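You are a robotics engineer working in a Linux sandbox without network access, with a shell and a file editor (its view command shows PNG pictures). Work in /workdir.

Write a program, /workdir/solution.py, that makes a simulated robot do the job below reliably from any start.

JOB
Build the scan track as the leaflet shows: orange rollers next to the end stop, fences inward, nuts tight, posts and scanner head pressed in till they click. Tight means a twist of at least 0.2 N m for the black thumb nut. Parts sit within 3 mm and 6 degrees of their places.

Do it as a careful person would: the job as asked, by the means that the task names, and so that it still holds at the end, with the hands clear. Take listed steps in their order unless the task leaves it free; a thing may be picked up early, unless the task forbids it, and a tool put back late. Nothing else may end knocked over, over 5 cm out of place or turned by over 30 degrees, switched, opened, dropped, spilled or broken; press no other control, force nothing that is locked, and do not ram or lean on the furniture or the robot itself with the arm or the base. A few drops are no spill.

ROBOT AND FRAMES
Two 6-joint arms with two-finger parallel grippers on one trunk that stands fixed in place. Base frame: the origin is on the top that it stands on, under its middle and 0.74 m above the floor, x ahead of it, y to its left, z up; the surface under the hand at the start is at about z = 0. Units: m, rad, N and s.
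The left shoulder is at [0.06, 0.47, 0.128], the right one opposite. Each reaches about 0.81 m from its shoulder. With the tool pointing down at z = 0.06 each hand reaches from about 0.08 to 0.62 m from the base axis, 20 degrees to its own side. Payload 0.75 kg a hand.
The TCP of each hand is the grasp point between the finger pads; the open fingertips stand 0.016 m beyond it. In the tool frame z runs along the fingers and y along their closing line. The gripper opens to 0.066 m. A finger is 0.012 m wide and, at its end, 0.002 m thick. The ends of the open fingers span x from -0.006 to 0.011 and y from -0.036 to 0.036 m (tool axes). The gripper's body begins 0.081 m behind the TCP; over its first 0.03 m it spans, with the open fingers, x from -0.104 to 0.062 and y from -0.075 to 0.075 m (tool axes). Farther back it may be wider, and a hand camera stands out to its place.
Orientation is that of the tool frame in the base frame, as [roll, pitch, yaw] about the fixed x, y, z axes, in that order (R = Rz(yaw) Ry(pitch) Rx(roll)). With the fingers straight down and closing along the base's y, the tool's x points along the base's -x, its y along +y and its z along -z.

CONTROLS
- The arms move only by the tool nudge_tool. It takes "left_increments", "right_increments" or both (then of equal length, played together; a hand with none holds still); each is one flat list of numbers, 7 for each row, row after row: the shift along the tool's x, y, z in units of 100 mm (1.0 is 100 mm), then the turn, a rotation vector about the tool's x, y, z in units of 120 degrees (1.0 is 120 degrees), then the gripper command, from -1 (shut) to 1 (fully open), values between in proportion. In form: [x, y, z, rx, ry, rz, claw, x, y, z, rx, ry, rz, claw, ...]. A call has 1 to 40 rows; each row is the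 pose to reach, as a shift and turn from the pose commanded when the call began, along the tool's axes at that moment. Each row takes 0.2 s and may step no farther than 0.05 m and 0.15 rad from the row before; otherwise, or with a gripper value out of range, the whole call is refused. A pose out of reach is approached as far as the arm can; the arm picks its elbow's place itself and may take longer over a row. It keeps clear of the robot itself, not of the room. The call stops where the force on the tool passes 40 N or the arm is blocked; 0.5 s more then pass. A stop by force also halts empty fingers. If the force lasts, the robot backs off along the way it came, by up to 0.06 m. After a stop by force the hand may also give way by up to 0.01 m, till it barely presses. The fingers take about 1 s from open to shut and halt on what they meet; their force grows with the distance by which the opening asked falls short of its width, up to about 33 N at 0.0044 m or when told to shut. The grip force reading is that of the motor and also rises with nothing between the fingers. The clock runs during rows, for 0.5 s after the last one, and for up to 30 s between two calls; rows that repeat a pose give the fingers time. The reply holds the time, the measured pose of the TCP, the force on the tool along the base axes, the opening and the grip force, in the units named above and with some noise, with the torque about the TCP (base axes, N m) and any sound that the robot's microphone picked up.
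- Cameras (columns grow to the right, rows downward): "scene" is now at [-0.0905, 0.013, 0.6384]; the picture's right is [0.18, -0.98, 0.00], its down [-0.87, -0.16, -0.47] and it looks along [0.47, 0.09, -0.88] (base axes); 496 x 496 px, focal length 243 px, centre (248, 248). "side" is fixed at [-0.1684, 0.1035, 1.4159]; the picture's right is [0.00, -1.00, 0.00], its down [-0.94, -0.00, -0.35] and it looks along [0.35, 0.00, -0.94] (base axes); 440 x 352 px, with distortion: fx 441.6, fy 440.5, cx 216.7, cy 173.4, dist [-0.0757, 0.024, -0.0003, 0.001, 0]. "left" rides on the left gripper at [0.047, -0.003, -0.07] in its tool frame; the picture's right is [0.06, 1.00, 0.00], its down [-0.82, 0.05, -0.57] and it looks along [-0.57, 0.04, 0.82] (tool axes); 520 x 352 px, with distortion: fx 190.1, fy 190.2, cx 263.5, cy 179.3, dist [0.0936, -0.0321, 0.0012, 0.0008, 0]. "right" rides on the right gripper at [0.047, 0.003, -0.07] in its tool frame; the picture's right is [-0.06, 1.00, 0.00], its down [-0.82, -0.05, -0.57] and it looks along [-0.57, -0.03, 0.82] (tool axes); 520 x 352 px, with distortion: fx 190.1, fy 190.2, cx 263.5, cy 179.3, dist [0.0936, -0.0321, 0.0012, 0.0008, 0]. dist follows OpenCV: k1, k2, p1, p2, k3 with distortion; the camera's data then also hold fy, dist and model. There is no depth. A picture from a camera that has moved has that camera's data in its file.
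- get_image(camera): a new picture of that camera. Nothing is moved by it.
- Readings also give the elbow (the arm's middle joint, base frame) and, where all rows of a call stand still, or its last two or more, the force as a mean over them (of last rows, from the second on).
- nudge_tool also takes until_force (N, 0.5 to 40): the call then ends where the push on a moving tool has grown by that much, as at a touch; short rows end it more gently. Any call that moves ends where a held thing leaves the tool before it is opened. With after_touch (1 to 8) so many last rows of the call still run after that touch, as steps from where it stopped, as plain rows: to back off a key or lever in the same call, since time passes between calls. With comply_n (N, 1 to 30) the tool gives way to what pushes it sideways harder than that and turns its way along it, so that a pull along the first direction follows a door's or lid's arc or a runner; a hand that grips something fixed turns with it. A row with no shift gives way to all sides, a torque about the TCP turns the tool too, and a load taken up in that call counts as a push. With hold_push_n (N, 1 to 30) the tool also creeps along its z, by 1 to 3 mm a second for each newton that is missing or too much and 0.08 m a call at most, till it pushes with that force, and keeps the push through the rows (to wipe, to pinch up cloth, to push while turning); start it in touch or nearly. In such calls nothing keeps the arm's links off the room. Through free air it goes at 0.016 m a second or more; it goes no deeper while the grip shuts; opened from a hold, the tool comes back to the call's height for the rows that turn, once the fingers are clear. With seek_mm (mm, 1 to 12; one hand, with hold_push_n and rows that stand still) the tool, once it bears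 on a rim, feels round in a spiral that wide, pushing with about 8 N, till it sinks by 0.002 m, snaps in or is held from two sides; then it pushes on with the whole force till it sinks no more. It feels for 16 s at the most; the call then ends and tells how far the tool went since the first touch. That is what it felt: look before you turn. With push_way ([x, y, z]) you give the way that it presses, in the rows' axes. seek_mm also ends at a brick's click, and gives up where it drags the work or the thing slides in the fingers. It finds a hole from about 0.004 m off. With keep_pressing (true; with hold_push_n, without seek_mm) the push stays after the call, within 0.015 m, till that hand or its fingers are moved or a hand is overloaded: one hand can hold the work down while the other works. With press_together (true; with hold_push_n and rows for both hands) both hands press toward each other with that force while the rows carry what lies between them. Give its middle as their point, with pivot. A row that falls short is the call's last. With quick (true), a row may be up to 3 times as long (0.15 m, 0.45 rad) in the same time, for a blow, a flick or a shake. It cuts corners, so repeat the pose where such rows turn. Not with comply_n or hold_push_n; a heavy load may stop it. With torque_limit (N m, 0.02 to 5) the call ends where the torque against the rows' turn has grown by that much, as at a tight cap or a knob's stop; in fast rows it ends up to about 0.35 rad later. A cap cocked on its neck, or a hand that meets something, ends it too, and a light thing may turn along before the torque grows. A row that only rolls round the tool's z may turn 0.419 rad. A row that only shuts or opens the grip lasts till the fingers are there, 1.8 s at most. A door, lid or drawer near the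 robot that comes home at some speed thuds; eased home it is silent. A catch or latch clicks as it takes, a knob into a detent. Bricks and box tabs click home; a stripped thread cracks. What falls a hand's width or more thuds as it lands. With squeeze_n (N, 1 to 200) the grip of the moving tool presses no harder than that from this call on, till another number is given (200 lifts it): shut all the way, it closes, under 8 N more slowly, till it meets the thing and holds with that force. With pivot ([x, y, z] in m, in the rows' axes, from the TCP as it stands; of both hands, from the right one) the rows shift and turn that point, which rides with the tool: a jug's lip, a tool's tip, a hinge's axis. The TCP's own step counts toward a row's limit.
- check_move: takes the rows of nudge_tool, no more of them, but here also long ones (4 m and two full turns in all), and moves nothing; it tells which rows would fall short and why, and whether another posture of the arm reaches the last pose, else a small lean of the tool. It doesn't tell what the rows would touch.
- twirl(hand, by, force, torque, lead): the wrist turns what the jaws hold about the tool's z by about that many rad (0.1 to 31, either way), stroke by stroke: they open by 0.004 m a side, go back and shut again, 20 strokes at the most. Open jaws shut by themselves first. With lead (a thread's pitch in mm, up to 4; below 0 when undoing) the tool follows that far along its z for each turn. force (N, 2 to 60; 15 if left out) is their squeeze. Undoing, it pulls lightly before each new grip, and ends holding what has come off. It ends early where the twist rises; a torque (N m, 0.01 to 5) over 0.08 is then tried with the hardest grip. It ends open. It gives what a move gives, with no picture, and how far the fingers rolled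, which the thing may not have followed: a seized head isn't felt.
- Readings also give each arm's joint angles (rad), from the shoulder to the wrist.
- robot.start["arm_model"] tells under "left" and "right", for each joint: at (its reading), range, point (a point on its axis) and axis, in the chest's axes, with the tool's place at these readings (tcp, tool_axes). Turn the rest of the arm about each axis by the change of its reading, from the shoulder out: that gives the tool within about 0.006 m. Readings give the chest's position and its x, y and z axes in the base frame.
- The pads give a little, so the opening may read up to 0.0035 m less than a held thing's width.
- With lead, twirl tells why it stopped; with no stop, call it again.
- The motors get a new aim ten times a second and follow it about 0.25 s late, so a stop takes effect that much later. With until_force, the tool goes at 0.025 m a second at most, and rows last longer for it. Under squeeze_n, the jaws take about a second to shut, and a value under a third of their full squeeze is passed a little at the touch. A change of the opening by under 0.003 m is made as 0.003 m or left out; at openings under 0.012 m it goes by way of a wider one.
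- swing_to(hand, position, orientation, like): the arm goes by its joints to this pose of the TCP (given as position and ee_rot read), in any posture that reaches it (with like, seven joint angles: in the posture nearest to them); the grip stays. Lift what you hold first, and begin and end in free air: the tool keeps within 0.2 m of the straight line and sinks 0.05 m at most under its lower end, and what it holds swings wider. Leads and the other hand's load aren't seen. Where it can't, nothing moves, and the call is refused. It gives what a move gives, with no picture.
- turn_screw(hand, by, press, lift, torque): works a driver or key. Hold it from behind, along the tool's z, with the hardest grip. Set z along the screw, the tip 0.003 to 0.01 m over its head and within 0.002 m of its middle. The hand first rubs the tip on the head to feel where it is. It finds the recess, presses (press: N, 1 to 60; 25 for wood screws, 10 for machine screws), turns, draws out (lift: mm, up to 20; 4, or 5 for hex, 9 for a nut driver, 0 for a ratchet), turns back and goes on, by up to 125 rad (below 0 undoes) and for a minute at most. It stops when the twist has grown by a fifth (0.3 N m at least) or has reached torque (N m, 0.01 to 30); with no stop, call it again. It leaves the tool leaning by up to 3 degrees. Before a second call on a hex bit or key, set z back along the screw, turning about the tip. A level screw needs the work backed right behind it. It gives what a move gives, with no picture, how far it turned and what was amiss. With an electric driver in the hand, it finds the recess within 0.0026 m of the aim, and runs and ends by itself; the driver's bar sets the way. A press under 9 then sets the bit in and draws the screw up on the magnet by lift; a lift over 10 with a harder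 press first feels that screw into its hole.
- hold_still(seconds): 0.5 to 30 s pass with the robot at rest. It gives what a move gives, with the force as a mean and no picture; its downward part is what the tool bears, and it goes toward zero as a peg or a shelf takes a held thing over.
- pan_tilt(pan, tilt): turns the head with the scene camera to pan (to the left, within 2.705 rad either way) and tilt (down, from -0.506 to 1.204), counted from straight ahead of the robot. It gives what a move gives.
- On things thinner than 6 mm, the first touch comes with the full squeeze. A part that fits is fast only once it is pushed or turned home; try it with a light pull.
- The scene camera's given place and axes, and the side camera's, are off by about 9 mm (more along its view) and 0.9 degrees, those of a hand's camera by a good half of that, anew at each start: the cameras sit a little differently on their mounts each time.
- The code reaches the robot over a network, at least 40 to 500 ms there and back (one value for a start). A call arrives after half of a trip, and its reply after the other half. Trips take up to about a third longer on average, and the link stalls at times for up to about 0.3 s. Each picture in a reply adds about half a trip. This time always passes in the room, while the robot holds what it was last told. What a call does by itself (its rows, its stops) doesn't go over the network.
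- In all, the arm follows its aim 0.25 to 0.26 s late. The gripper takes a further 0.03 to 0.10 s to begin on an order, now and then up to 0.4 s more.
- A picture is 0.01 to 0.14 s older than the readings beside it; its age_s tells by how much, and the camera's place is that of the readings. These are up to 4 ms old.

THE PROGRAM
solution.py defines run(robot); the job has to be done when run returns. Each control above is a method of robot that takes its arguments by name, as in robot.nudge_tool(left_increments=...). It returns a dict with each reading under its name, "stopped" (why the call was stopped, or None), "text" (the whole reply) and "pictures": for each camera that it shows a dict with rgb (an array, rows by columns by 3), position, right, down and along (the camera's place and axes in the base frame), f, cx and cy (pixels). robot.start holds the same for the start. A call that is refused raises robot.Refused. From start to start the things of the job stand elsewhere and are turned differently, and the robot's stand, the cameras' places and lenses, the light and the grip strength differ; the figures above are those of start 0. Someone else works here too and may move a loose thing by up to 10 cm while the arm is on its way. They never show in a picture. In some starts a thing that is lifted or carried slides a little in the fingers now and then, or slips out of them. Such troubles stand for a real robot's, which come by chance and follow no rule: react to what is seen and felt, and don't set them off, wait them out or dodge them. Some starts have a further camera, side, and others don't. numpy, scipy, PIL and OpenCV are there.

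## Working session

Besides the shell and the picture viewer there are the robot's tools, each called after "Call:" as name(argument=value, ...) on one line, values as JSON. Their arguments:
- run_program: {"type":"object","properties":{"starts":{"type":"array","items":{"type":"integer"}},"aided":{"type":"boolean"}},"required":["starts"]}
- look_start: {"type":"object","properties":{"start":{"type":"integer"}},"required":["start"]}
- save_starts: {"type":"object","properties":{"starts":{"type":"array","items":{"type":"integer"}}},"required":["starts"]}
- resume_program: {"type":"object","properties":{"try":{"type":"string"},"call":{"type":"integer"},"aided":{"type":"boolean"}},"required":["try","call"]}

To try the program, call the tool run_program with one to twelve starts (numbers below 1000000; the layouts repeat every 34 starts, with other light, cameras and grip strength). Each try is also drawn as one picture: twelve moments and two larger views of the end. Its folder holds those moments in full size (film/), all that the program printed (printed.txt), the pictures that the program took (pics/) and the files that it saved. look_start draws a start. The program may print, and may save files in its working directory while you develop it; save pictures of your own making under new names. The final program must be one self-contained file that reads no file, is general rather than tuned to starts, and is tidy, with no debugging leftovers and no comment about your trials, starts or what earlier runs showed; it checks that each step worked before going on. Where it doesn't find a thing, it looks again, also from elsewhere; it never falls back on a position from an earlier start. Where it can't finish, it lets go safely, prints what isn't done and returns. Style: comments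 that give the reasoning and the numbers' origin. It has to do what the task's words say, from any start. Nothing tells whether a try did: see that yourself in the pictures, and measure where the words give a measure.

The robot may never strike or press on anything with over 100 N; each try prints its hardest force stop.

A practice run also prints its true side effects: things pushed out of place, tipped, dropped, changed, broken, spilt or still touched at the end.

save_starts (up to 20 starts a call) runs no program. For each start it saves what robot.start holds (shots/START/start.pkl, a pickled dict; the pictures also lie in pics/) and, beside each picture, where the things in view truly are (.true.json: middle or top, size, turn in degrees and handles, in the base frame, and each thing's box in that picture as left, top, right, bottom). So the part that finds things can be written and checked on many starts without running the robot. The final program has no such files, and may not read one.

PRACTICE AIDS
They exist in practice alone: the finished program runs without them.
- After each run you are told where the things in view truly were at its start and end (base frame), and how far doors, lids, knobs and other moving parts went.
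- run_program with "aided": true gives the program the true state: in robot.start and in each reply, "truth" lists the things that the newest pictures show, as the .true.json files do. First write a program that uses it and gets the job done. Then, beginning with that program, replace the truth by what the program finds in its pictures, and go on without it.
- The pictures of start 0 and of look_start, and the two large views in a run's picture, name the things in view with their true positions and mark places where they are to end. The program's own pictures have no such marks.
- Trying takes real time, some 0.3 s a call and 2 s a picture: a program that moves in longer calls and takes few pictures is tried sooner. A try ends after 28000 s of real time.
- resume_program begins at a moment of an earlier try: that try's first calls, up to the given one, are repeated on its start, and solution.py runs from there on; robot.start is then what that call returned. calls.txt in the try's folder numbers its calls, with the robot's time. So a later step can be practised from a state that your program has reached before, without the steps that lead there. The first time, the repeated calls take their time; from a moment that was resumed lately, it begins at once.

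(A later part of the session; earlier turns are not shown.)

```bash
cd /workdir && cat src/45_plan.py src/50_survey.py
```

```text
# ---------------------------------------------------------------------------------- planning

STAND_OFF = 60          # the hand looks from this far behind its grasp
HOVER = 18              # and carries a part to this height over its first touch
RELAY_COST = 10         # what setting a part down on the way is worth, in the costs below
UNCHECKED = 1.5         # the cost put on a grasp whose clearance is not yet known


def lift_from(kind, carrier):
    """How far a part must go straight up from a carrier, or from the table, to be free."""
    return HOVER + (kind.first_touch if carrier else 5)


class Site:
    """What it costs one arm to hold a part at some poses: by pose, by grasp, and by way of applying the grasp.

    The ways are the turns that leave the part alike. Where it is picked off the table, they also
    include askew ones: the closing fingers then turn the part into line.
    """

    def __init__(self, bench, arm, part, poses, lift, wanted=slice(None), askew=False, seat=False, kind=None):
        kind = self.kind = kind or part.kind
        easy_tilt, (best_wrist, easy_wrist) = (kind.easy_tilt, kind.wrist) if seat else (Kind.easy_tilt, Kind.wrist)
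        self.arm, self.obstacles, self.poses = arm, bench.obstacles(part), np.reshape(poses, (-1, 4, 4))
        skews = np.array([(0, 0, 0)] + (kind.skews if askew else []))
        pivots = shift(*(kind.grasps @ shift(z=4))[:, :3, 3].T)[:, None]
        holds = pivots @ from_step(np.c_[0 * skews, skews * DEG]) @ invert(pivots) @ kind.grasps[:, None]
        self.holds = (kind.alike[:, None] @ holds[:, None]).reshape(len(kind.grasps), -1, 4, 4)
        self.skews = np.tile(skews, (len(kind.alike), 1))
        tools = self.poses[:, None, None] @ self.holds[wanted]
        joints, allowed = arm.solve(np.array([tools, raised(tools, lift), tools @ shift(z=-STAND_OFF)]))
        # Upright tools, bent elbows and wrists with room to roll are best. Costs of 1 are slight.
        costs = ((np.arccos(np.clip(-tools[..., 2, 2], -1, 1)) / easy_tilt) ** 2
                 + (np.maximum(0.85 - joints[..., 2].min(0), 0) / 0.2) ** 2
                 + (np.maximum(np.abs(joints[0, ..., 5] - best_wrist) - easy_wrist, 0) / 0.6) ** 2
                 + ((self.skews / [10, 10, 18]) ** 2).sum(1) + self.skews.any(1))
        self.costs = np.full((len(self.poses),) + self.holds.shape[:2], np.inf)
        self.costs[:, wanted] = np.where(allowed.all(0), costs + UNCHECKED, np.inf)
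        for failed_arm, grasp in part.failures:
            self.costs += 3 * (failed_arm is arm) * (np.abs(kind.grasps - grasp).max((1, 2)) < 0.2)[:, None]
        # A part that was measured a little below the table has the table there.
        self.outline = shape_balls(part.kind.shape, np.eye(4))
        self.least, self.checked = self.costs.min(2), np.zeros(self.costs.shape, bool)

    def usable(self):
        return np.isfinite(self.least).any(0)

    def best(self, place, grasp):
        """The index of the best way, the tool's pose on the part, and the opening that clears the part."""
        index = place % len(self.poses), grasp, self.costs[place % len(self.poses), grasp].argmin()
        opening = self.kind.width + self.kind.spare + 0.7 * abs(self.skews[index[2], Z])
        return index, self.holds[index[1:]], min(opening, OPEN)

    def check(self, place, grasp):
        """Add the cost of being near other things, which is slow to reckon. True if it was known already."""
        index, hold, opening = self.best(place, grasp)
        if self.checked[index]:
            return True
        joints, _ = self.arm.solve(self.poses[index[0]] @ hold @ shift(z=np.array([0, -12, -30, -STAND_OFF])))
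        centres, radii = arm_balls(self.arm, joints, hand_balls(opening))
        room = self.obstacles.clearance(centres, radii, table=False).min()
        table = min(0, (apply(self.poses[index[0]], self.outline[:, :3])[:, 2] - self.outline[:, 3]).min())
        blocked = min(room, (centres[..., 2] - radii).min() - table) < 1
        # The hand's body and the forearm are less exactly known than the fingers.
        room = min(room, self.obstacles.clearance(centres[:, radii > 0], radii[radii > 0]).min() / 2)
        self.costs[index] += np.inf if blocked else (max(7 - room, 0) / 2.2) ** 2 - UNCHECKED
        self.checked[index], self.least[index[:2]] = True, self.costs[index[:2]].min()
        return False


class Move:
    """One arm's way to carry a part to a goal: the grasp, and the tool's pose on the part at both ends."""

    def __init__(self, cost, start, end, place, grasp):
        self.cost, self.arm, self.grasp, self.place = cost, start.arm, start.kind.grasps[grasp], place
        _, self.pick, self.opening = start.best(place, grasp)
        index, self.drop, _ = end.best(place, grasp)
        self.goal, self.carrier, self.final = end.poses[index[0]], None, True


def cheapest(part, *stages, extra=0.0):
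    """The first move of the best plan. Each stage lists a pair of sites for each arm; stages share a place."""
    kind = stages[0][0][0].kind
    liking = (norm(kind.grasps[:, :3, 3] - kind.best_grasp) / 30) ** 2
    body_room = Obstacles([(part.kind.shape, np.eye(4))]).clearance(apply(kind.grasps, HAND_BALLS[:, :3]), HAND_BALLS[:, 3], table=False)
    liking[body_room < 4] = np.inf
    while True:
        totals = [np.array([start.least + end.least + liking for start, end in stage]) for stage in stages]
        sums = extra + sum(total.min((0, 2)) for total in totals)
        place = sums.argmin()
        if sums[place] == np.inf:
            return None
        choices = [np.unravel_index(total[:, place].argmin(), total[:, place].shape) for total in totals]
        if all([site.check(place, grasp) for stage, (arm, grasp) in zip(stages, choices) for site in stage[arm]]):
            return Move(sums[place], *stages[0][choices[0][0]], place, choices[0][1])


def shelves(bench, part):
    """Free places to set a part down for another grasp: their poses, costs and carriers."""
    kind, frame = part.kind, bench.of_kind(FRAME)[0]
    places = [(frame.pose @ pose, 1.0, frame) for pose in kind.shelves]
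    if kind.table_cost is not None:
        yaws = np.arange(0, 360 if kind.has_ends else 1 if kind is NUT else 180, 30) * DEG
        places += [(shift(x, y) @ turn(Z, yaw) @ kind.rests[0], kind.table_cost, None)
                   for x, y, yaw in lattice(range(150, 520, 25), range(-275, 276, 25), yaws)]
    if not places:
        return places
    poses, outline = np.array([place[0] for place in places]), shape_balls(kind.shape, np.eye(4))
    outline = outline[::1 + len(outline) // 60]
    frame_aside, everything = bench.obstacles(part, frame), bench.obstacles(part)
    free = []
    for (pose, cost, carrier), centres in zip(places, apply(poses, outline[:, :3])):
        if carrier and frame_aside.clearance(centres, outline[:, 3], table=False) > -1.5:
            free.append((pose, cost, carrier))
    on_table = np.array([place[2] is None for place in places])
    room = everything.clearance(apply(poses[on_table], outline[:, :3]), outline[:, 3], table=False)
    free += [(pose, kind.table_cost + (max(35 - gap, 0) / 15) ** 2, None) for pose, gap in zip(poses[on_table], room) if gap > 10]
    return sorted(free, key=lambda place: place[1])[:400]


def plan(bench, part, seat):
    """The next move that brings a part to its seat: straight there, or to a place from which it goes on."""
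    frame = bench.of_kind(FRAME)[0]
    starts = [Site(bench, arm, part, part.pose, lift_from(part.kind, part.carrier), askew=not part.carrier) for arm in bench.arms]
    ends = [Site(bench, arm, part, frame.pose @ seat, lift_from(part.kind, frame), seat=True) for arm in bench.arms]
    move = cheapest(part, list(zip(starts, ends)))
    if move:
        move.carrier = frame
    places = shelves(bench, part) if not move or move.cost > RELAY_COST else []
    if places and any(start.usable().any() for start in starts):
        poses, costs, carriers = zip(*places)
        middles = [Site(bench, arm, part, poses, lift_from(part.kind, frame), start.usable() | end.usable())
                   for arm, start, end in zip(bench.arms, starts, ends)]
        relay = cheapest(part, list(zip(starts, middles)), list(zip(middles, ends)), extra=RELAY_COST + np.array(costs))
        if relay and (not move or relay.cost < move.cost):
            move = relay
            move.carrier, move.final = carriers[relay.place], False
    return move


def plan_press(bench, part):
    sites = [Site(bench, arm, part, part.pose, 0, kind=part.kind.pressed) for arm in bench.arms]
    return cheapest(part, list(zip(sites, sites)))


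# -------------------------------------------------------------------- survey and calibration

HEAD_VIEWS = ((0.1, 1.0), (0.55, 1.0), (-0.4, 1.0), (0.1, 1.2))     # pan and tilt; the first shows the whole bench


def overviews(bench):
    """Pictures of the whole bench with the arms parked: from the head, turned several ways, and from the side."""
    for arm in bench.arms:
        bench.park(arm)
    for pan, tilt in HEAD_VIEWS:
        bench.robot.pan_tilt(pan=pan, tilt=tilt)
        yield bench.picture("scene")
    if "side" in bench.robot.start["pictures"]:
        yield bench.picture("side")


def spot(bench, picture, kind, count):
    """Add up to count things of a kind that the picture shows and that are not yet known."""
    flat = [part for part in bench.parts if part.kind in (FRAME, TRAY, STAND, LEAFLET, BEAM, kind)]

    def free(points):
        taken = [part.kind.overlap(part.pose, shift(*points.T)) for part in flat]
        return within_reach(points) & ~np.any(taken, axis=0)

    for fit in detect(picture, {TRAY: FULL_TRAY, STAND: FULL_STAND}.get(kind, kind), count, free, bench.others()):
        part = Part(kind, fit.pose)
        bench.parts.append(part)
        contents = []
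        if kind is TRAY:
            poses = fit.pose @ shift(TRAY_PLACES, 0, TRAY_AXLES) @ turn(Z, np.pi / 2)
            ranks = np.argsort(np.argsort(-colour_score(picture, ORANGE, poses)))
            contents = [(ORANGE if rank < 2 else STEEL, pose) for rank, pose in zip(ranks, poses)]
        if kind is STAND:
            contents = [(POST if y else HEAD, fit.pose @ shift(0, y, STAND_TOP)) for y in STAND_PLACES]
        bench.parts += [Part(each, pose, part) for each, pose in contents]


def survey(bench):
    """Find everything, the large things first, so that the small ones are not looked for on them."""
    bench.parts = []
    wanted = ((FRAME, 1), (LEAFLET, 1), (TRAY, 1), (STAND, 1), (RAIL, 2), (STOP, 1), (BEAM, 1), (NUT, 4))
    for picture in overviews(bench):
        for kind, count in wanted:
            if len(bench.of_kind(kind)) < count:
                spot(bench, picture, kind, count - len(bench.of_kind(kind)))
        if all(len(bench.of_kind(kind)) == count for kind, count in wanted):
            break
    if not bench.of_kind(FRAME):
        raise Trouble("the track frame was not found")


class Calibration:
    """Both arms' errors and the frame's place (x, y, yaw), fitted to the hand cameras' views of the frame."""

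    def __init__(self, bench):
        self.bench, self.frame = bench, bench.of_kind(FRAME)[0]
        self.surveyed = shift(*self.frame.pose[:2, 3]) @ turn(Z, np.arctan2(*self.frame.pose[1::-1, 0])) @ FRAME.rests[0]
        self.scale = np.r_[ARM_DOUBT, ARM_DOUBT, 12, 12, 2 * DEG]
        self.state, self.covariance = np.zeros(len(self.scale)), np.eye(len(self.scale))
        self.views = {arm: [] for arm in bench.arms}

    def unpack(self, state):
        values = state * self.scale
        errors = dict(zip(self.bench.arms, np.split(values[:-3], 2)))
        return errors, self.surveyed @ shift(*values[-3:-1]) @ turn(Z, values[-1])

    def frame_in_camera(self, arm, joints, state):
        errors, frame = self.unpack(state)
        return invert(arm.camera(joints, errors[arm])) @ frame

    def slopes(self, arm, joints):
        """How the frame's pose in the camera depends on the state."""
        here = self.frame_in_camera(arm, joints, self.state)
        return np.stack([step_between(here, self.frame_in_camera(arm, joints, self.state + nudge)) / 0.01
                         for nudge in 0.01 * np.eye(len(self.state))], -1)

    def misses(self, state):
        misses = [state]
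        for arm, views in self.views.items():
            if views:
                joints, seen, weights = map(np.array, zip(*views))
                steps = (weights @ step_between(seen, self.frame_in_camera(arm, joints, state))[..., None])[..., 0]
                # A view that fits none of the others loses its say.
                misses.append((steps / (1 + (steps ** 2).sum(1, keepdims=True) / 40) ** 0.25).ravel())
        return np.concatenate(misses)

    def view(self, arm, joints):
        self.bench.travel(arm, joints)
        picture = self.bench.picture(arm.hand)
        slopes = self.slopes(arm, arm.joints)
        floor = doubt(self.frame.pose, 0.35, 0.35, 0.1, 0.1)       # what the error model leaves unexplained
        fit = measure(picture, FRAME, self.frame.pose, 1.5 * slopes @ self.covariance @ slopes.T + 9 * floor,
                      self.bench.others(self.frame))
        if fit.score < FRAME.least_fit:
            return
        noise = np.linalg.inv(fit.information + 1e-6 * np.eye(6)) + floor
        self.views[arm].append((arm.joints, invert(picture.pose) @ fit.pose, np.linalg.cholesky(np.linalg.inv(noise)).T))
        result = least_squares(self.misses, self.state, method="lm", xtol=1e-3)
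        self.state, self.covariance = result.x, np.linalg.inv(result.jac.T @ result.jac)
        errors, frame = self.unpack(self.state)
        self.frame.update(frame)
        for each, error in errors.items():
            each.error = error

    def run(self, wanted=8):
        for arm in self.bench.arms:
            targets = apply(self.frame.pose, np.random.default_rng(1).uniform(-1, 1, (1500, 3)) * [110, 50, 0])
            joints = self.bench.viewpoints(arm, targets, 230, 400)
            for _ in range(2 * wanted):
                if len(self.views[arm]) == wanted or not len(joints):
                    break
                # Take the view that tells most, for the least travel.
                slopes = self.slopes(arm, joints) / np.repeat([0.5, 0.15 * DEG], 3)[:, None]
                gain = np.linalg.slogdet(np.eye(6) + slopes @ self.covariance @ np.swapaxes(slopes, 1, 2))[1]
                best = np.argmax(gain - 0.3 * np.abs(joints - arm.joints).max(1))
                self.view(arm, joints[best])
                joints = np.delete(joints, best, 0)
            if len(self.views[arm]) < wanted / 2:
                raise Trouble(f"the {arm.hand} arm could not be calibrated")


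def calibrate(bench):
    """Calibrate the arms on the frame, then the head's camera on the frame as the arms found it."""
    Calibration(bench).run()
    frame = bench.of_kind(FRAME)[0]
    picture = next(overviews(bench))
    fit = measure(picture, FRAME, frame.pose, doubt(frame.pose, 14, 12, 2.5, 1.2))
    if fit.score > FRAME.least_fit:
        bench.scene_error = invert(picture.pose) @ frame.pose @ invert(fit.pose) @ picture.pose


def close_views(bench, places):
    """Pictures of these places from the hand that is nearer to each."""
    for place in places:
        for arm in sorted(bench.arms, key=lambda arm: norm(arm.foot[:3, 3] - place)):
            joints = bench.viewpoints(arm, np.tile(place, (600, 1)), 280, 380)
            if len(joints):
                # Steep views hide least, and the fingers leave the upper part of the picture free.
                arm.opening = OPEN
                bench.travel(arm, joints[np.argmin(arm.camera(joints)[:, 2, 2] + 0.05 * np.abs(joints - arm.joints).max(1))])
                yield bench.picture(arm.hand)
                break


def search(bench, kind, count, hint=None):
    """Look all over the bench till count things of a kind are known, first where one was last seen."""
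    near = [] if hint is None else [hint * [1, 1, 0]]
    everywhere = sorted(lattice((150, 450), (-450, -150, 150, 450), [0]), key=lambda place: sum(norm(place - each) for each in near))
    bench.wary = True
    try:
        for picture in itertools.chain(close_views(bench, near), overviews(bench), close_views(bench, everywhere)):
            spot(bench, picture, kind, count - len(bench.of_kind(kind)))
            if len(bench.of_kind(kind)) >= count:
                return
    finally:
        bench.wary = False
    raise Trouble(f"a {kind.name} was not found")
```

```bash
cd /workdir && cat src/60_job.py src/90_dev.py dev/e_late.py build.py
```

```text
# ----------------------------------------------------------------------------------- the job

CONTACT = 6.0           # N; joint friction alone reads up to about 4
HARDEST_PUSH = 32.0     # N; a push fit takes up to 25, and a call stops at 40
TIGHT = 0.38            # N m: the 0.2 asked for, 0.1 of the wrist's friction, and a margin
NUT_TRAVEL, NUT_PITCH = 8.4, 1.25       # from where a nut rests on its stud down to the rail; per turn
# Where a blocked part is tried next. Its chamfers catch it from about 2 mm off.
PECKS = [(0, 0), (0, 0), (0, 0), (1.8, 0), (-0.9, 1.6), (-0.9, -1.6), (0, 0), (-2.5, 0), (1.3, 2.2), (1.3, -2.2)]


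def misfit(kind, pose, goal):
    """How far a part lies beside its goal and above it, at its worst point."""
    misses = apply(pose, kind.probes) - apply(goal @ kind.alike, kind.probes)
    misses = misses[norm(misses).max(1).argmin()]
    return norm(misses[:, :2]).max(), misses[:, 2].max()


def sits(kind, pose, goal):
    """A part that is caught on an edge stands 10 mm or more too high there; pictures tell heights to 2 mm."""
    beside, above = misfit(kind, pose, goal)
    log('  misfit %.1f %.1f' % (beside, above))
    return beside < 4.5 and above < 5.5


class Job:
    def __init__(self, robot):
        self.bench = Bench(robot)

    @property
    def frame(self):
        return self.bench.of_kind(FRAME)[0]

    def see(self, picture, part, *covariances):
        """Measure a part near its known pose, searching wider if need be; False if the picture does not show it."""
        best = Fit(part.pose)
        for covariance in covariances:
            fit = measure(picture, part.kind, part.pose, covariance, self.bench.others(part))
            if fit.score > best.score + 0.05:
                best = fit
            if best.score > 0.4:
                break
        if best.score < part.kind.least_fit:
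            return False
        part.update(best.pose)
        return True

    def see_frame(self, picture):
        """The frame does not move, but measuring it anew takes out what error the arm has in this posture."""
        self.see(picture, self.frame, doubt(self.frame.pose, 1.0, 0.5, 0.3, 0.1))

    def see_lying(self, arm, part):
        picture = self.bench.picture(arm.hand)
        if part.carrier is self.frame:
            self.see_frame(picture)
        if not self.see(picture, part, doubt(part.pose, *part.doubt), doubt(part.pose, *ASKEW)):
            self.bench.parts.remove(part)
            self.hint = part.pose[:3, 3]
            raise Trouble(f"a {part.kind.name} is not where it was")

    def see_held(self, arm, part, carrier):
        """Measure a part in the fingers, which fix it well only along their closing line."""
        picture = self.bench.picture(arm.hand)
        if carrier is self.frame:
            self.see_frame(picture)
        axes = np.kron(np.eye(2), part.local[:3, :3].T)
        axes[:3, 3:] = part.local[:3, :3].T @ np.cross(part.local[:3, 3], np.eye(3))
        covariance = axes @ np.diag(np.square([2, 0.8, 2, 1 * DEG, 3 * DEG, 0.8 * DEG])) @ axes.T
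        if not self.see(picture, part, covariance, 9 * covariance):
            raise Trouble(f"the {part.kind.name} is not seen in the fingers")

    def reach_for(self, part, choose):
        """Bring the open fingers around a part by the move that choose() plans, looking at it twice on the way."""
        for _ in range(4):
            move = choose()
            if not move:
                raise Trouble(f"no hand can reach the {part.kind.name} as needed")
            log('PLAN', part.kind.name, move.arm.hand, 'cost %.1f' % move.cost, 'final', move.final, show(part.pose @ move.pick), show(move.goal @ move.drop))
            arm, planned = move.arm, part.pose @ move.pick
            self.trying = part, move
            arm.opening = OPEN
            self.bench.travel(arm, arm.solve(planned @ shift(z=-STAND_OFF))[0])
            self.see_lying(arm, part)
            change = step_between(planned, part.pose @ move.pick)
            if norm(change[:3]) > 12 or norm(change[3:]) > 6 * DEG:
                continue
            arm.settle(part.pose @ move.pick @ shift(z=-36), within=2.5, tries=2)
            self.see_lying(arm, part)
            if apart(planned, part.pose @ move.pick) > 15:
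                arm.glide(arm.pose @ shift(z=-24))
                continue
            arm.opening = move.opening
            for back in (24, 10, 0):
                miss = arm.settle(part.pose @ move.pick @ shift(z=-back), within=1.5, tries=2)
                log('  pick', back, miss, arm.force)
            return move
        raise Trouble(f"the {part.kind.name} does not stay put")

    def pick(self, part, move):
        arm, kind = move.arm, part.kind
        arm.set_fingers(0)
        log('  closed', '%.1f' % arm.gap, arm.reply[arm.hand + '_finger_force'], show6(step_between(part.pose @ move.pick, arm.pose)), arm.force)
        if not arm.grips(kind.width):
            raise Trouble(f"the fingers missed the {kind.name}")
        part.origin = Part(kind, part.pose, part.carrier)
        lift = lift_from(kind, part.carrier)
        part.put(arm.pose @ invert(move.grasp), arm)
        if not arm.glide(raised(arm.pose, lift), learn=False):
            raise Trouble(f"the {kind.name} could not be lifted: {arm.stopped}")
        log('  lifted', '%.1f' % arm.gap, arm.force)

    def lower(self, part, arm, tool, touch):
        """Lower a part in steps short enough to press only lightly on what it meets; gives how it lies from its goal."""
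        point = part.local[:3, 3]
        arm.settle(raised(tool, touch + 9), point, tries=1)
        miss = arm.settle(raised(tool, touch + 4), point, within=1.0, tries=3)
        log('  over', miss, arm.force)
        for height in np.arange(touch, -12, -4.0):
            if not arm.glide(raised(tool, height), learn=False):
                raise Trouble(f"the {part.kind.name} could not be lowered: {arm.stopped}")
            miss = (apply(arm.pose, point[None]) - apply(tool, point[None]))[0]
            log('  down %.1f' % height, miss, arm.force)
            if arm.force[Z] > CONTACT + 3 * (miss[Z] > 3) or miss[Z] - height > 8:
                break
        return miss

    def insert(self, part, arm, goal):
        """Lower a held part into its goal, anew and a little aside while it is blocked. A nut only meets its stud."""
        kind = part.kind
        touch = kind.first_touch if goal.carrier else 0
        for offset in PECKS:
            self.see_held(arm, part, goal.carrier)
            tools = goal.pose @ kind.alike @ invert(part.local)
            tool = shift(*offset) @ tools[norm(step_between(arm.pose, tools)[:, 3:]).argmin()]
            miss = self.lower(part, arm, tool, touch)
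            if not goal.carrier:
                return
            if kind is NUT:
                if norm(miss[:2]) < 2 and self.start_thread(arm):
                    return
            elif miss[Z] < touch / 2:
                self.see_held(arm, part, goal.carrier)
                if sits(kind, part.pose, goal.pose):
                    return
            if not arm.glide(raised(tool, touch + 12), learn=False):
                raise Trouble(f"the {kind.name} could not be lifted again: {arm.stopped}")
            arm.fix_aim()
        raise Trouble(f"the {kind.name} does not go into its seat")

    def free_roll(self, arm):
        """The wrist's widest range about its angle over which the hand's body stays clear."""
        wrists = np.arange(-2.8, 2.81, 0.1)
        joints = np.c_[np.tile(arm.joints[:5], (len(wrists), 1)), wrists]
        blocked = wrists[self.bench.obstacles().clearance(*arm_balls(arm, joints, HAND_BALLS)) < 15]
        return (blocked[blocked < arm.joints[5]].max(initial=-2.9) + 0.1, blocked[blocked > arm.joints[5]].min(initial=2.9) - 0.1)

    def start_thread(self, arm):
        """Give the nut its first turn; True if a light pull then shows that the stud holds it."""
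        arm.press(4 - arm.force[Z])
        self.rolled = -arm.joints[5]
        arm.roll(self.free_roll(arm)[1], torque_limit=0.25)
        self.rolled += arm.joints[5]
        start = arm.pose
        log('  first turn %.2f' % self.rolled, arm.force, '%.2f' % arm.twist)
        for height in (3, 6, 9):
            arm.glide(raised(start, height), learn=False)
            risen = arm.pose[Z, 3] - start[Z, 3]
            log('  pull', height, '%.1f' % risen, arm.force)
            if risen > 3 or arm.force[Z] < -CONTACT - 1:
                break
        arm.relax()
        return risen <= 3

    def screw_down(self, arm, seat):
        """Turn a nut in long strokes till the twist rises, then in small steps till it is tight."""
        first, last = self.free_roll(arm)
        for _ in range(int(60 / (last - first)) + 4):
            arm.set_fingers(NUT.width + NUT.spare)
            arm.fix_aim()
            arm.roll(first)
            height = NUT_TRAVEL - NUT_PITCH * self.rolled / (2 * np.pi)
            joints = arm.solve(seat @ shift(z=NUT_GRASP + max(height, 0.5)) @ DOWN)[0]
            miss = arm.settle(arm.tool(np.r_[joints[:5], first]), within=1.2, tries=3)
            arm.set_fingers(NUT.width)
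            arm.set_fingers(0)
            log('  regrip', miss, '%.1f' % arm.gap, arm.force)
            if not arm.grips(NUT.width):
                raise Trouble("a nut has left its stud")
            # A stop takes effect a quarter of a second late, so the strokes slow down near the rail.
            free = arm.roll(last, 0.41 if height > 2.2 else 0.15, torque_limit=0.2)
            self.rolled += arm.joints[5] - first
            log('  stroke %.1f' % self.rolled, free, '%.2f' % arm.twist, '%.1f' % arm.gap, arm.force)
            if not free and self.tighten(arm, last) and self.rolled > 25:
                return
        raise Trouble("a nut does not come tight")

    def tighten(self, arm, last):
        """The wrist gives 10 N m per rad, so each step adds at most 0.15 N m."""
        for _ in range(16):
            if arm.aim[5] > last + 0.1 or not arm.roll(arm.aim[5] + 0.015 + 0.1 * max(0.2 - arm.twist, 0)):
                break
            log('  tighten %.3f %.2f' % (arm.joints[5], arm.twist), '%.1f' % arm.gap)
            if arm.twist > TIGHT:
                return True
        return False

    def let_go(self, part, arm, pose, carrier):
        arm.relax()
        arm.set_fingers(part.kind.width + part.kind.spare)
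        part.put(pose, carrier)
        part.doubt = JUST_SEEN
        self.withdraw(arm)

    def withdraw(self, arm):
        arm.glide(arm.pose @ shift(z=-30), learn=False)
        arm.opening = OPEN
        arm.glide(arm.pose @ shift(z=30 - STAND_OFF))

    def carry(self, part, arm, goal, tool):
        self.bench.travel(arm, arm.solve(raised(tool, lift_from(part.kind, goal.carrier)))[0])
        self.insert(part, arm, goal)

    def fit(self, part, seat):
        """Bring a part to its seat, by way of another place if no one grasp will do."""
        for _ in range(3):
            move = self.reach_for(part, lambda: plan(self.bench, part, seat))
            arm, goal = move.arm, Part(part.kind, move.goal, move.carrier)
            self.pick(part, move)
            clicks = arm.clicks
            self.carry(part, arm, goal, goal.pose @ move.drop)
            if move.final and part.kind is NUT:
                part.put(goal.pose, self.frame)
                self.screw_down(arm, goal.pose)
            self.let_go(part, arm, goal.pose, goal.carrier)
            self.see_lying(arm, part)
            if move.final and sits(part.kind, part.pose, goal.pose):
                log('RESULT', part.kind.name, show6(step_between(seat, part.local)))
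                part.local, part.seated = seat, True
                part.clicked = arm.clicks > clicks
                return
        raise Trouble(f"the {part.kind.name} does not sit in its seat")

    def press_home(self, part):
        """Push a part that stands in its seat, harder and harder, until it clicks."""
        seat = part.local
        arm = self.reach_for(part, lambda: plan_press(self.bench, part)).arm
        part.local, clicks = seat, arm.clicks
        if part.kind.pressed.width:
            arm.set_fingers(0)
        start = arm.pose
        arm.glide(raised(start, -3), learn=False)
        for _ in range(14):
            slid = arm.pose[:3, 3] - start[:3, 3]
            log('  press', slid, arm.force, '%.1f' % arm.gap)
            if arm.clicks > clicks or arm.force[Z] > HARDEST_PUSH or norm(slid[:2]) > 5 or slid[Z] < -9 or not arm.press(4):
                break
        part.clicked = arm.clicks > clicks
        arm.relax()
        arm.set_fingers(part.kind.pressed.width + part.kind.pressed.spare)
        self.withdraw(arm)
        if not part.clicked:
            raise Trouble(f"the {part.kind.name} did not click")

    def recover(self):
        """After a trouble, leave both hands empty and clear."""
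        if self.trying:
            part, move = self.trying
            part.failures.append((move.arm, move.grasp))
        for arm in self.bench.arms:
            part = self.bench.held_by(arm)
            if part and arm.grips(part.kind.width):
                arm.glide(raised(arm.pose, 20), learn=False)
                self.carry(part, arm, part.origin, part.origin.pose @ invert(part.local))
                self.let_go(part, arm, part.origin.pose, part.origin.carrier)
            elif part:
                self.bench.parts.remove(part)
                self.hint = part.pose[:3, 3]
            elif self.trying and arm is move.arm:
                arm.relax()
                arm.set_fingers(max(arm.opening, move.opening))
                if arm.pose[Z, 3] < 250:
                    self.withdraw(arm)

    def attempt(self, action, *arguments):
        for _ in range(6):
            self.trying = None
            try:
                return action(*arguments)
            except Trouble as trouble:
                log('TROUBLE', trouble)
                print(f"{trouble}; trying again")
                last = trouble
            self.recover()
        raise last

    def fill(self, kind, seat, count):
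        if len(self.bench.of_kind(kind)) < count:
            search(self.bench, kind, count, self.hint)
        loose = [part for part in self.bench.of_kind(kind) if not part.seated]
        moves = [plan(self.bench, part, seat) for part in loose]
        part = loose[np.argmin([move.cost if move else np.inf for move in moves])]
        self.fit(part, seat)
        return part

    def build(self, steps=STEPS):
        self.hint = None
        for kind, seats in steps:
            count = len(seats)
            taken = [part.local for part in self.bench.of_kind(kind) if part.seated]
            seats = [seat for seat in seats if not any(apart(seat, other) < 1 for other in taken)]
            while seats:
                checkpoint(self, kind.name)
                loose = [part for part in self.bench.of_kind(kind) if not part.seated] or [self.frame]
                # The far seats come first, while the hand can still lean in over the near ones.
                seat = seats.pop(np.argmax([apart(self.frame.pose @ seat, loose[0].pose) for seat in seats]))
                part = self.attempt(self.fill, kind, seat, count)
                if kind.pressed and not part.clicked:
                    self.attempt(self.press_home, part)


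def run(robot):
    job = Job(robot)
    survey(job.bench)
    calibrate(job.bench)
    survey(job.bench)
    job.build()
    for arm in job.bench.arms:
        job.bench.park(arm)
    print("the scan track is built")


# ================================================================ development hooks (not in the final file)
import pickle, os, time, sys, traceback, glob
np.set_printoptions(suppress=True, precision=2, linewidth=200)
DEV = dict(n=0, base=0, pics=0, draw=True, t0=time.time(), depth=0, out='dbg', log='dev.log')
KINDS = {name: value for name, value in list(globals().items()) if isinstance(value, Kind)}


def show(T):
    return '(%.1f %.1f %.1f|yaw %.1f tilt %.1f)' % (*T[:3, 3], np.degrees(np.arctan2(T[1, 0], T[0, 0])), np.degrees(np.arccos(np.clip(T[2, 2], -1, 1))))


def show6(s):
    return '[%.1f %.1f %.1f|%.1f %.1f %.1f]' % (*s[:3], *np.degrees(s[3:]))


def log(*a):
    with open(DEV['log'], 'a') as f:
        print('#%d' % DEV['n'], *a, file=f)


class Logged:
    def __init__(self, robot):
        self._r, self.start, self.Refused = robot, robot.start, robot.Refused
        self._f = open('log.pkl', 'wb')
        pickle.dump(('start', None, robot.start), self._f)

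    def __getattr__(self, name):
        def call(**kw):
            DEV['n'] += 1
            try:
                r = getattr(self._r, name)(**kw)
            except self.Refused as e:
                log('REFUSED', name, e)
                pickle.dump((name, kw, str(e)), self._f)
                raise
            s = dict(r)
            if s.get('pictures'):
                s['pictures'] = {c: dict(p, rgb=cv2.imencode('.png', p['rgb'])[1]) for c, p in s['pictures'].items()}
            pickle.dump((name, kw, s), self._f)
            self._f.flush()
            if r.get('stopped'):
                log('STOPPED', name, r['stopped'])
            extra = [l for l in r.get('text', '').splitlines() if 'joints allow a turn' not in l and not l.startswith(('stops so far', 'stopped in', 'left_', 'right_', 't:', 'chest', 'head pan'))]
            if extra and name != 'get_image':
                log('TEXT', name, ' | '.join(extra))
            return r
        return call


_measure, _detect = measure, detect


def overlay(picture, kind, prior, fit, others):
    k = 2
    im = picture.rgb.copy()
    im[picture.hidden] = im[picture.hidden] // 2 + np.array([25, 0, 25], np.uint8)
    im = cv2.resize(np.ascontiguousarray(im[..., ::-1]), None, fx=k, fy=k, interpolation=cv2.INTER_CUBIC)
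    for pose, col in ((prior, (255, 0, 255)), (fit.pose, (0, 255, 0))):
        for u, v in Outline(picture, kind.shape, pose, others).pixels:
            x, y = int(round((u + .5) * k - .5)), int(round((v + .5) * k - .5))
            im[y:y + 1 + (col[1] > 0), x:x + 1 + (col[1] > 0)] = col
    cv2.putText(im, '#%d %s %.2f' % (DEV['n'], kind.name, fit.score), (5, 20), 0, 0.7, (0, 255, 255), 2)
    os.makedirs(DEV['out'], exist_ok=True)
    name = '%s/%04d_%s' % (DEV['out'], DEV['n'], kind.name.split()[-1])
    name += '_%d' % len(glob.glob(name + '*'))
    cv2.imwrite(name + '.jpg', im, [cv2.IMWRITE_JPEG_QUALITY, 92])


def measure(picture, kind, prior, covariance, others=()):
    fit = _measure(picture, kind, prior, covariance, others)
    if not DEV['depth']:
        sd = np.sqrt(np.diag(np.linalg.inv(fit.information + np.linalg.inv(covariance))))
        log('  fit', kind.name, show(fit.pose), 'moved', show6(step_between(prior, fit.pose)), 'sd', show6(sd), 'score %.2f col %.2f n %d' % (fit.score, colour_score(picture, kind, fit.pose), fit.count))
        if DEV['draw']:
            overlay(picture, kind, prior, fit, others)
    return fit


def detect(picture, kind, count, allowed, others=()):
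    DEV['depth'] += 1
    fits = _detect(picture, kind, count, allowed, others)
    DEV['depth'] -= 1
    log('  detect', kind.name, count, *['%s %.2f' % (show(f.pose), f.score) for f in fits])
    return fits


class Saver(pickle.Pickler):
    def persistent_id(self, obj):
        if isinstance(obj, Kind):
            return next(n for n, k in KINDS.items() if k is obj)
        if isinstance(obj, Logged) or obj is DEV.get('robot', self):
            return 'robot'
        if isinstance(obj, type) and obj.__name__ in ('Arm', 'Part', 'Bench', 'Shape', 'Job'):
            return 'class ' + obj.__name__


class Loader(pickle.Unpickler):
    def persistent_load(self, pid):
        return DEV['robot'] if pid == 'robot' else globals()[pid[6:]] if pid.startswith('class ') else KINDS[pid]


def checkpoint(obj, tag=''):
    os.makedirs('ck', exist_ok=True)
    with open('ck/%04d.pkl' % DEV['n'], 'wb') as f:
        Saver(f).dump(obj)
    log('CHECKPOINT', tag, 'real %.0f s' % (time.time() - DEV['t0']))


def restore(path):
    DEV['n'] = int(os.path.basename(path)[:4])
    return Loader(open(path, 'rb')).load()


_run = globals().get('run')


def run(robot):
    robot = DEV['robot'] = Logged(robot)
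    try:
        globals().get('experiment', _run)(robot)
    except Exception:
        log(traceback.format_exc())
        print(traceback.format_exc()[-500:])
    log('END real %.0f s' % (time.time() - DEV['t0']))


def experiment(robot):
    job = Job(robot)
    survey(job.bench); calibrate(job.bench); survey(job.bench)
    job.build(STEPS[3:])
    for arm in job.bench.arms:
        job.bench.park(arm)
#!/usr/bin/env python3
"""build.py [final | extra dev files...]: concatenates src/[0-8]*.py (+ dev hooks) into solution.py"""
import sys,glob
parts=sorted(glob.glob('/workdir/src/[0-8]*.py'))
if sys.argv[1:]!=['final']: parts+=['/workdir/src/90_dev.py']+sys.argv[1:]
text=''.join(open(p).read() for p in parts)
compile(text,'solution.py','exec')
open('/workdir/solution.py','w').write(text)
print(len(text.splitlines()),'lines')
```

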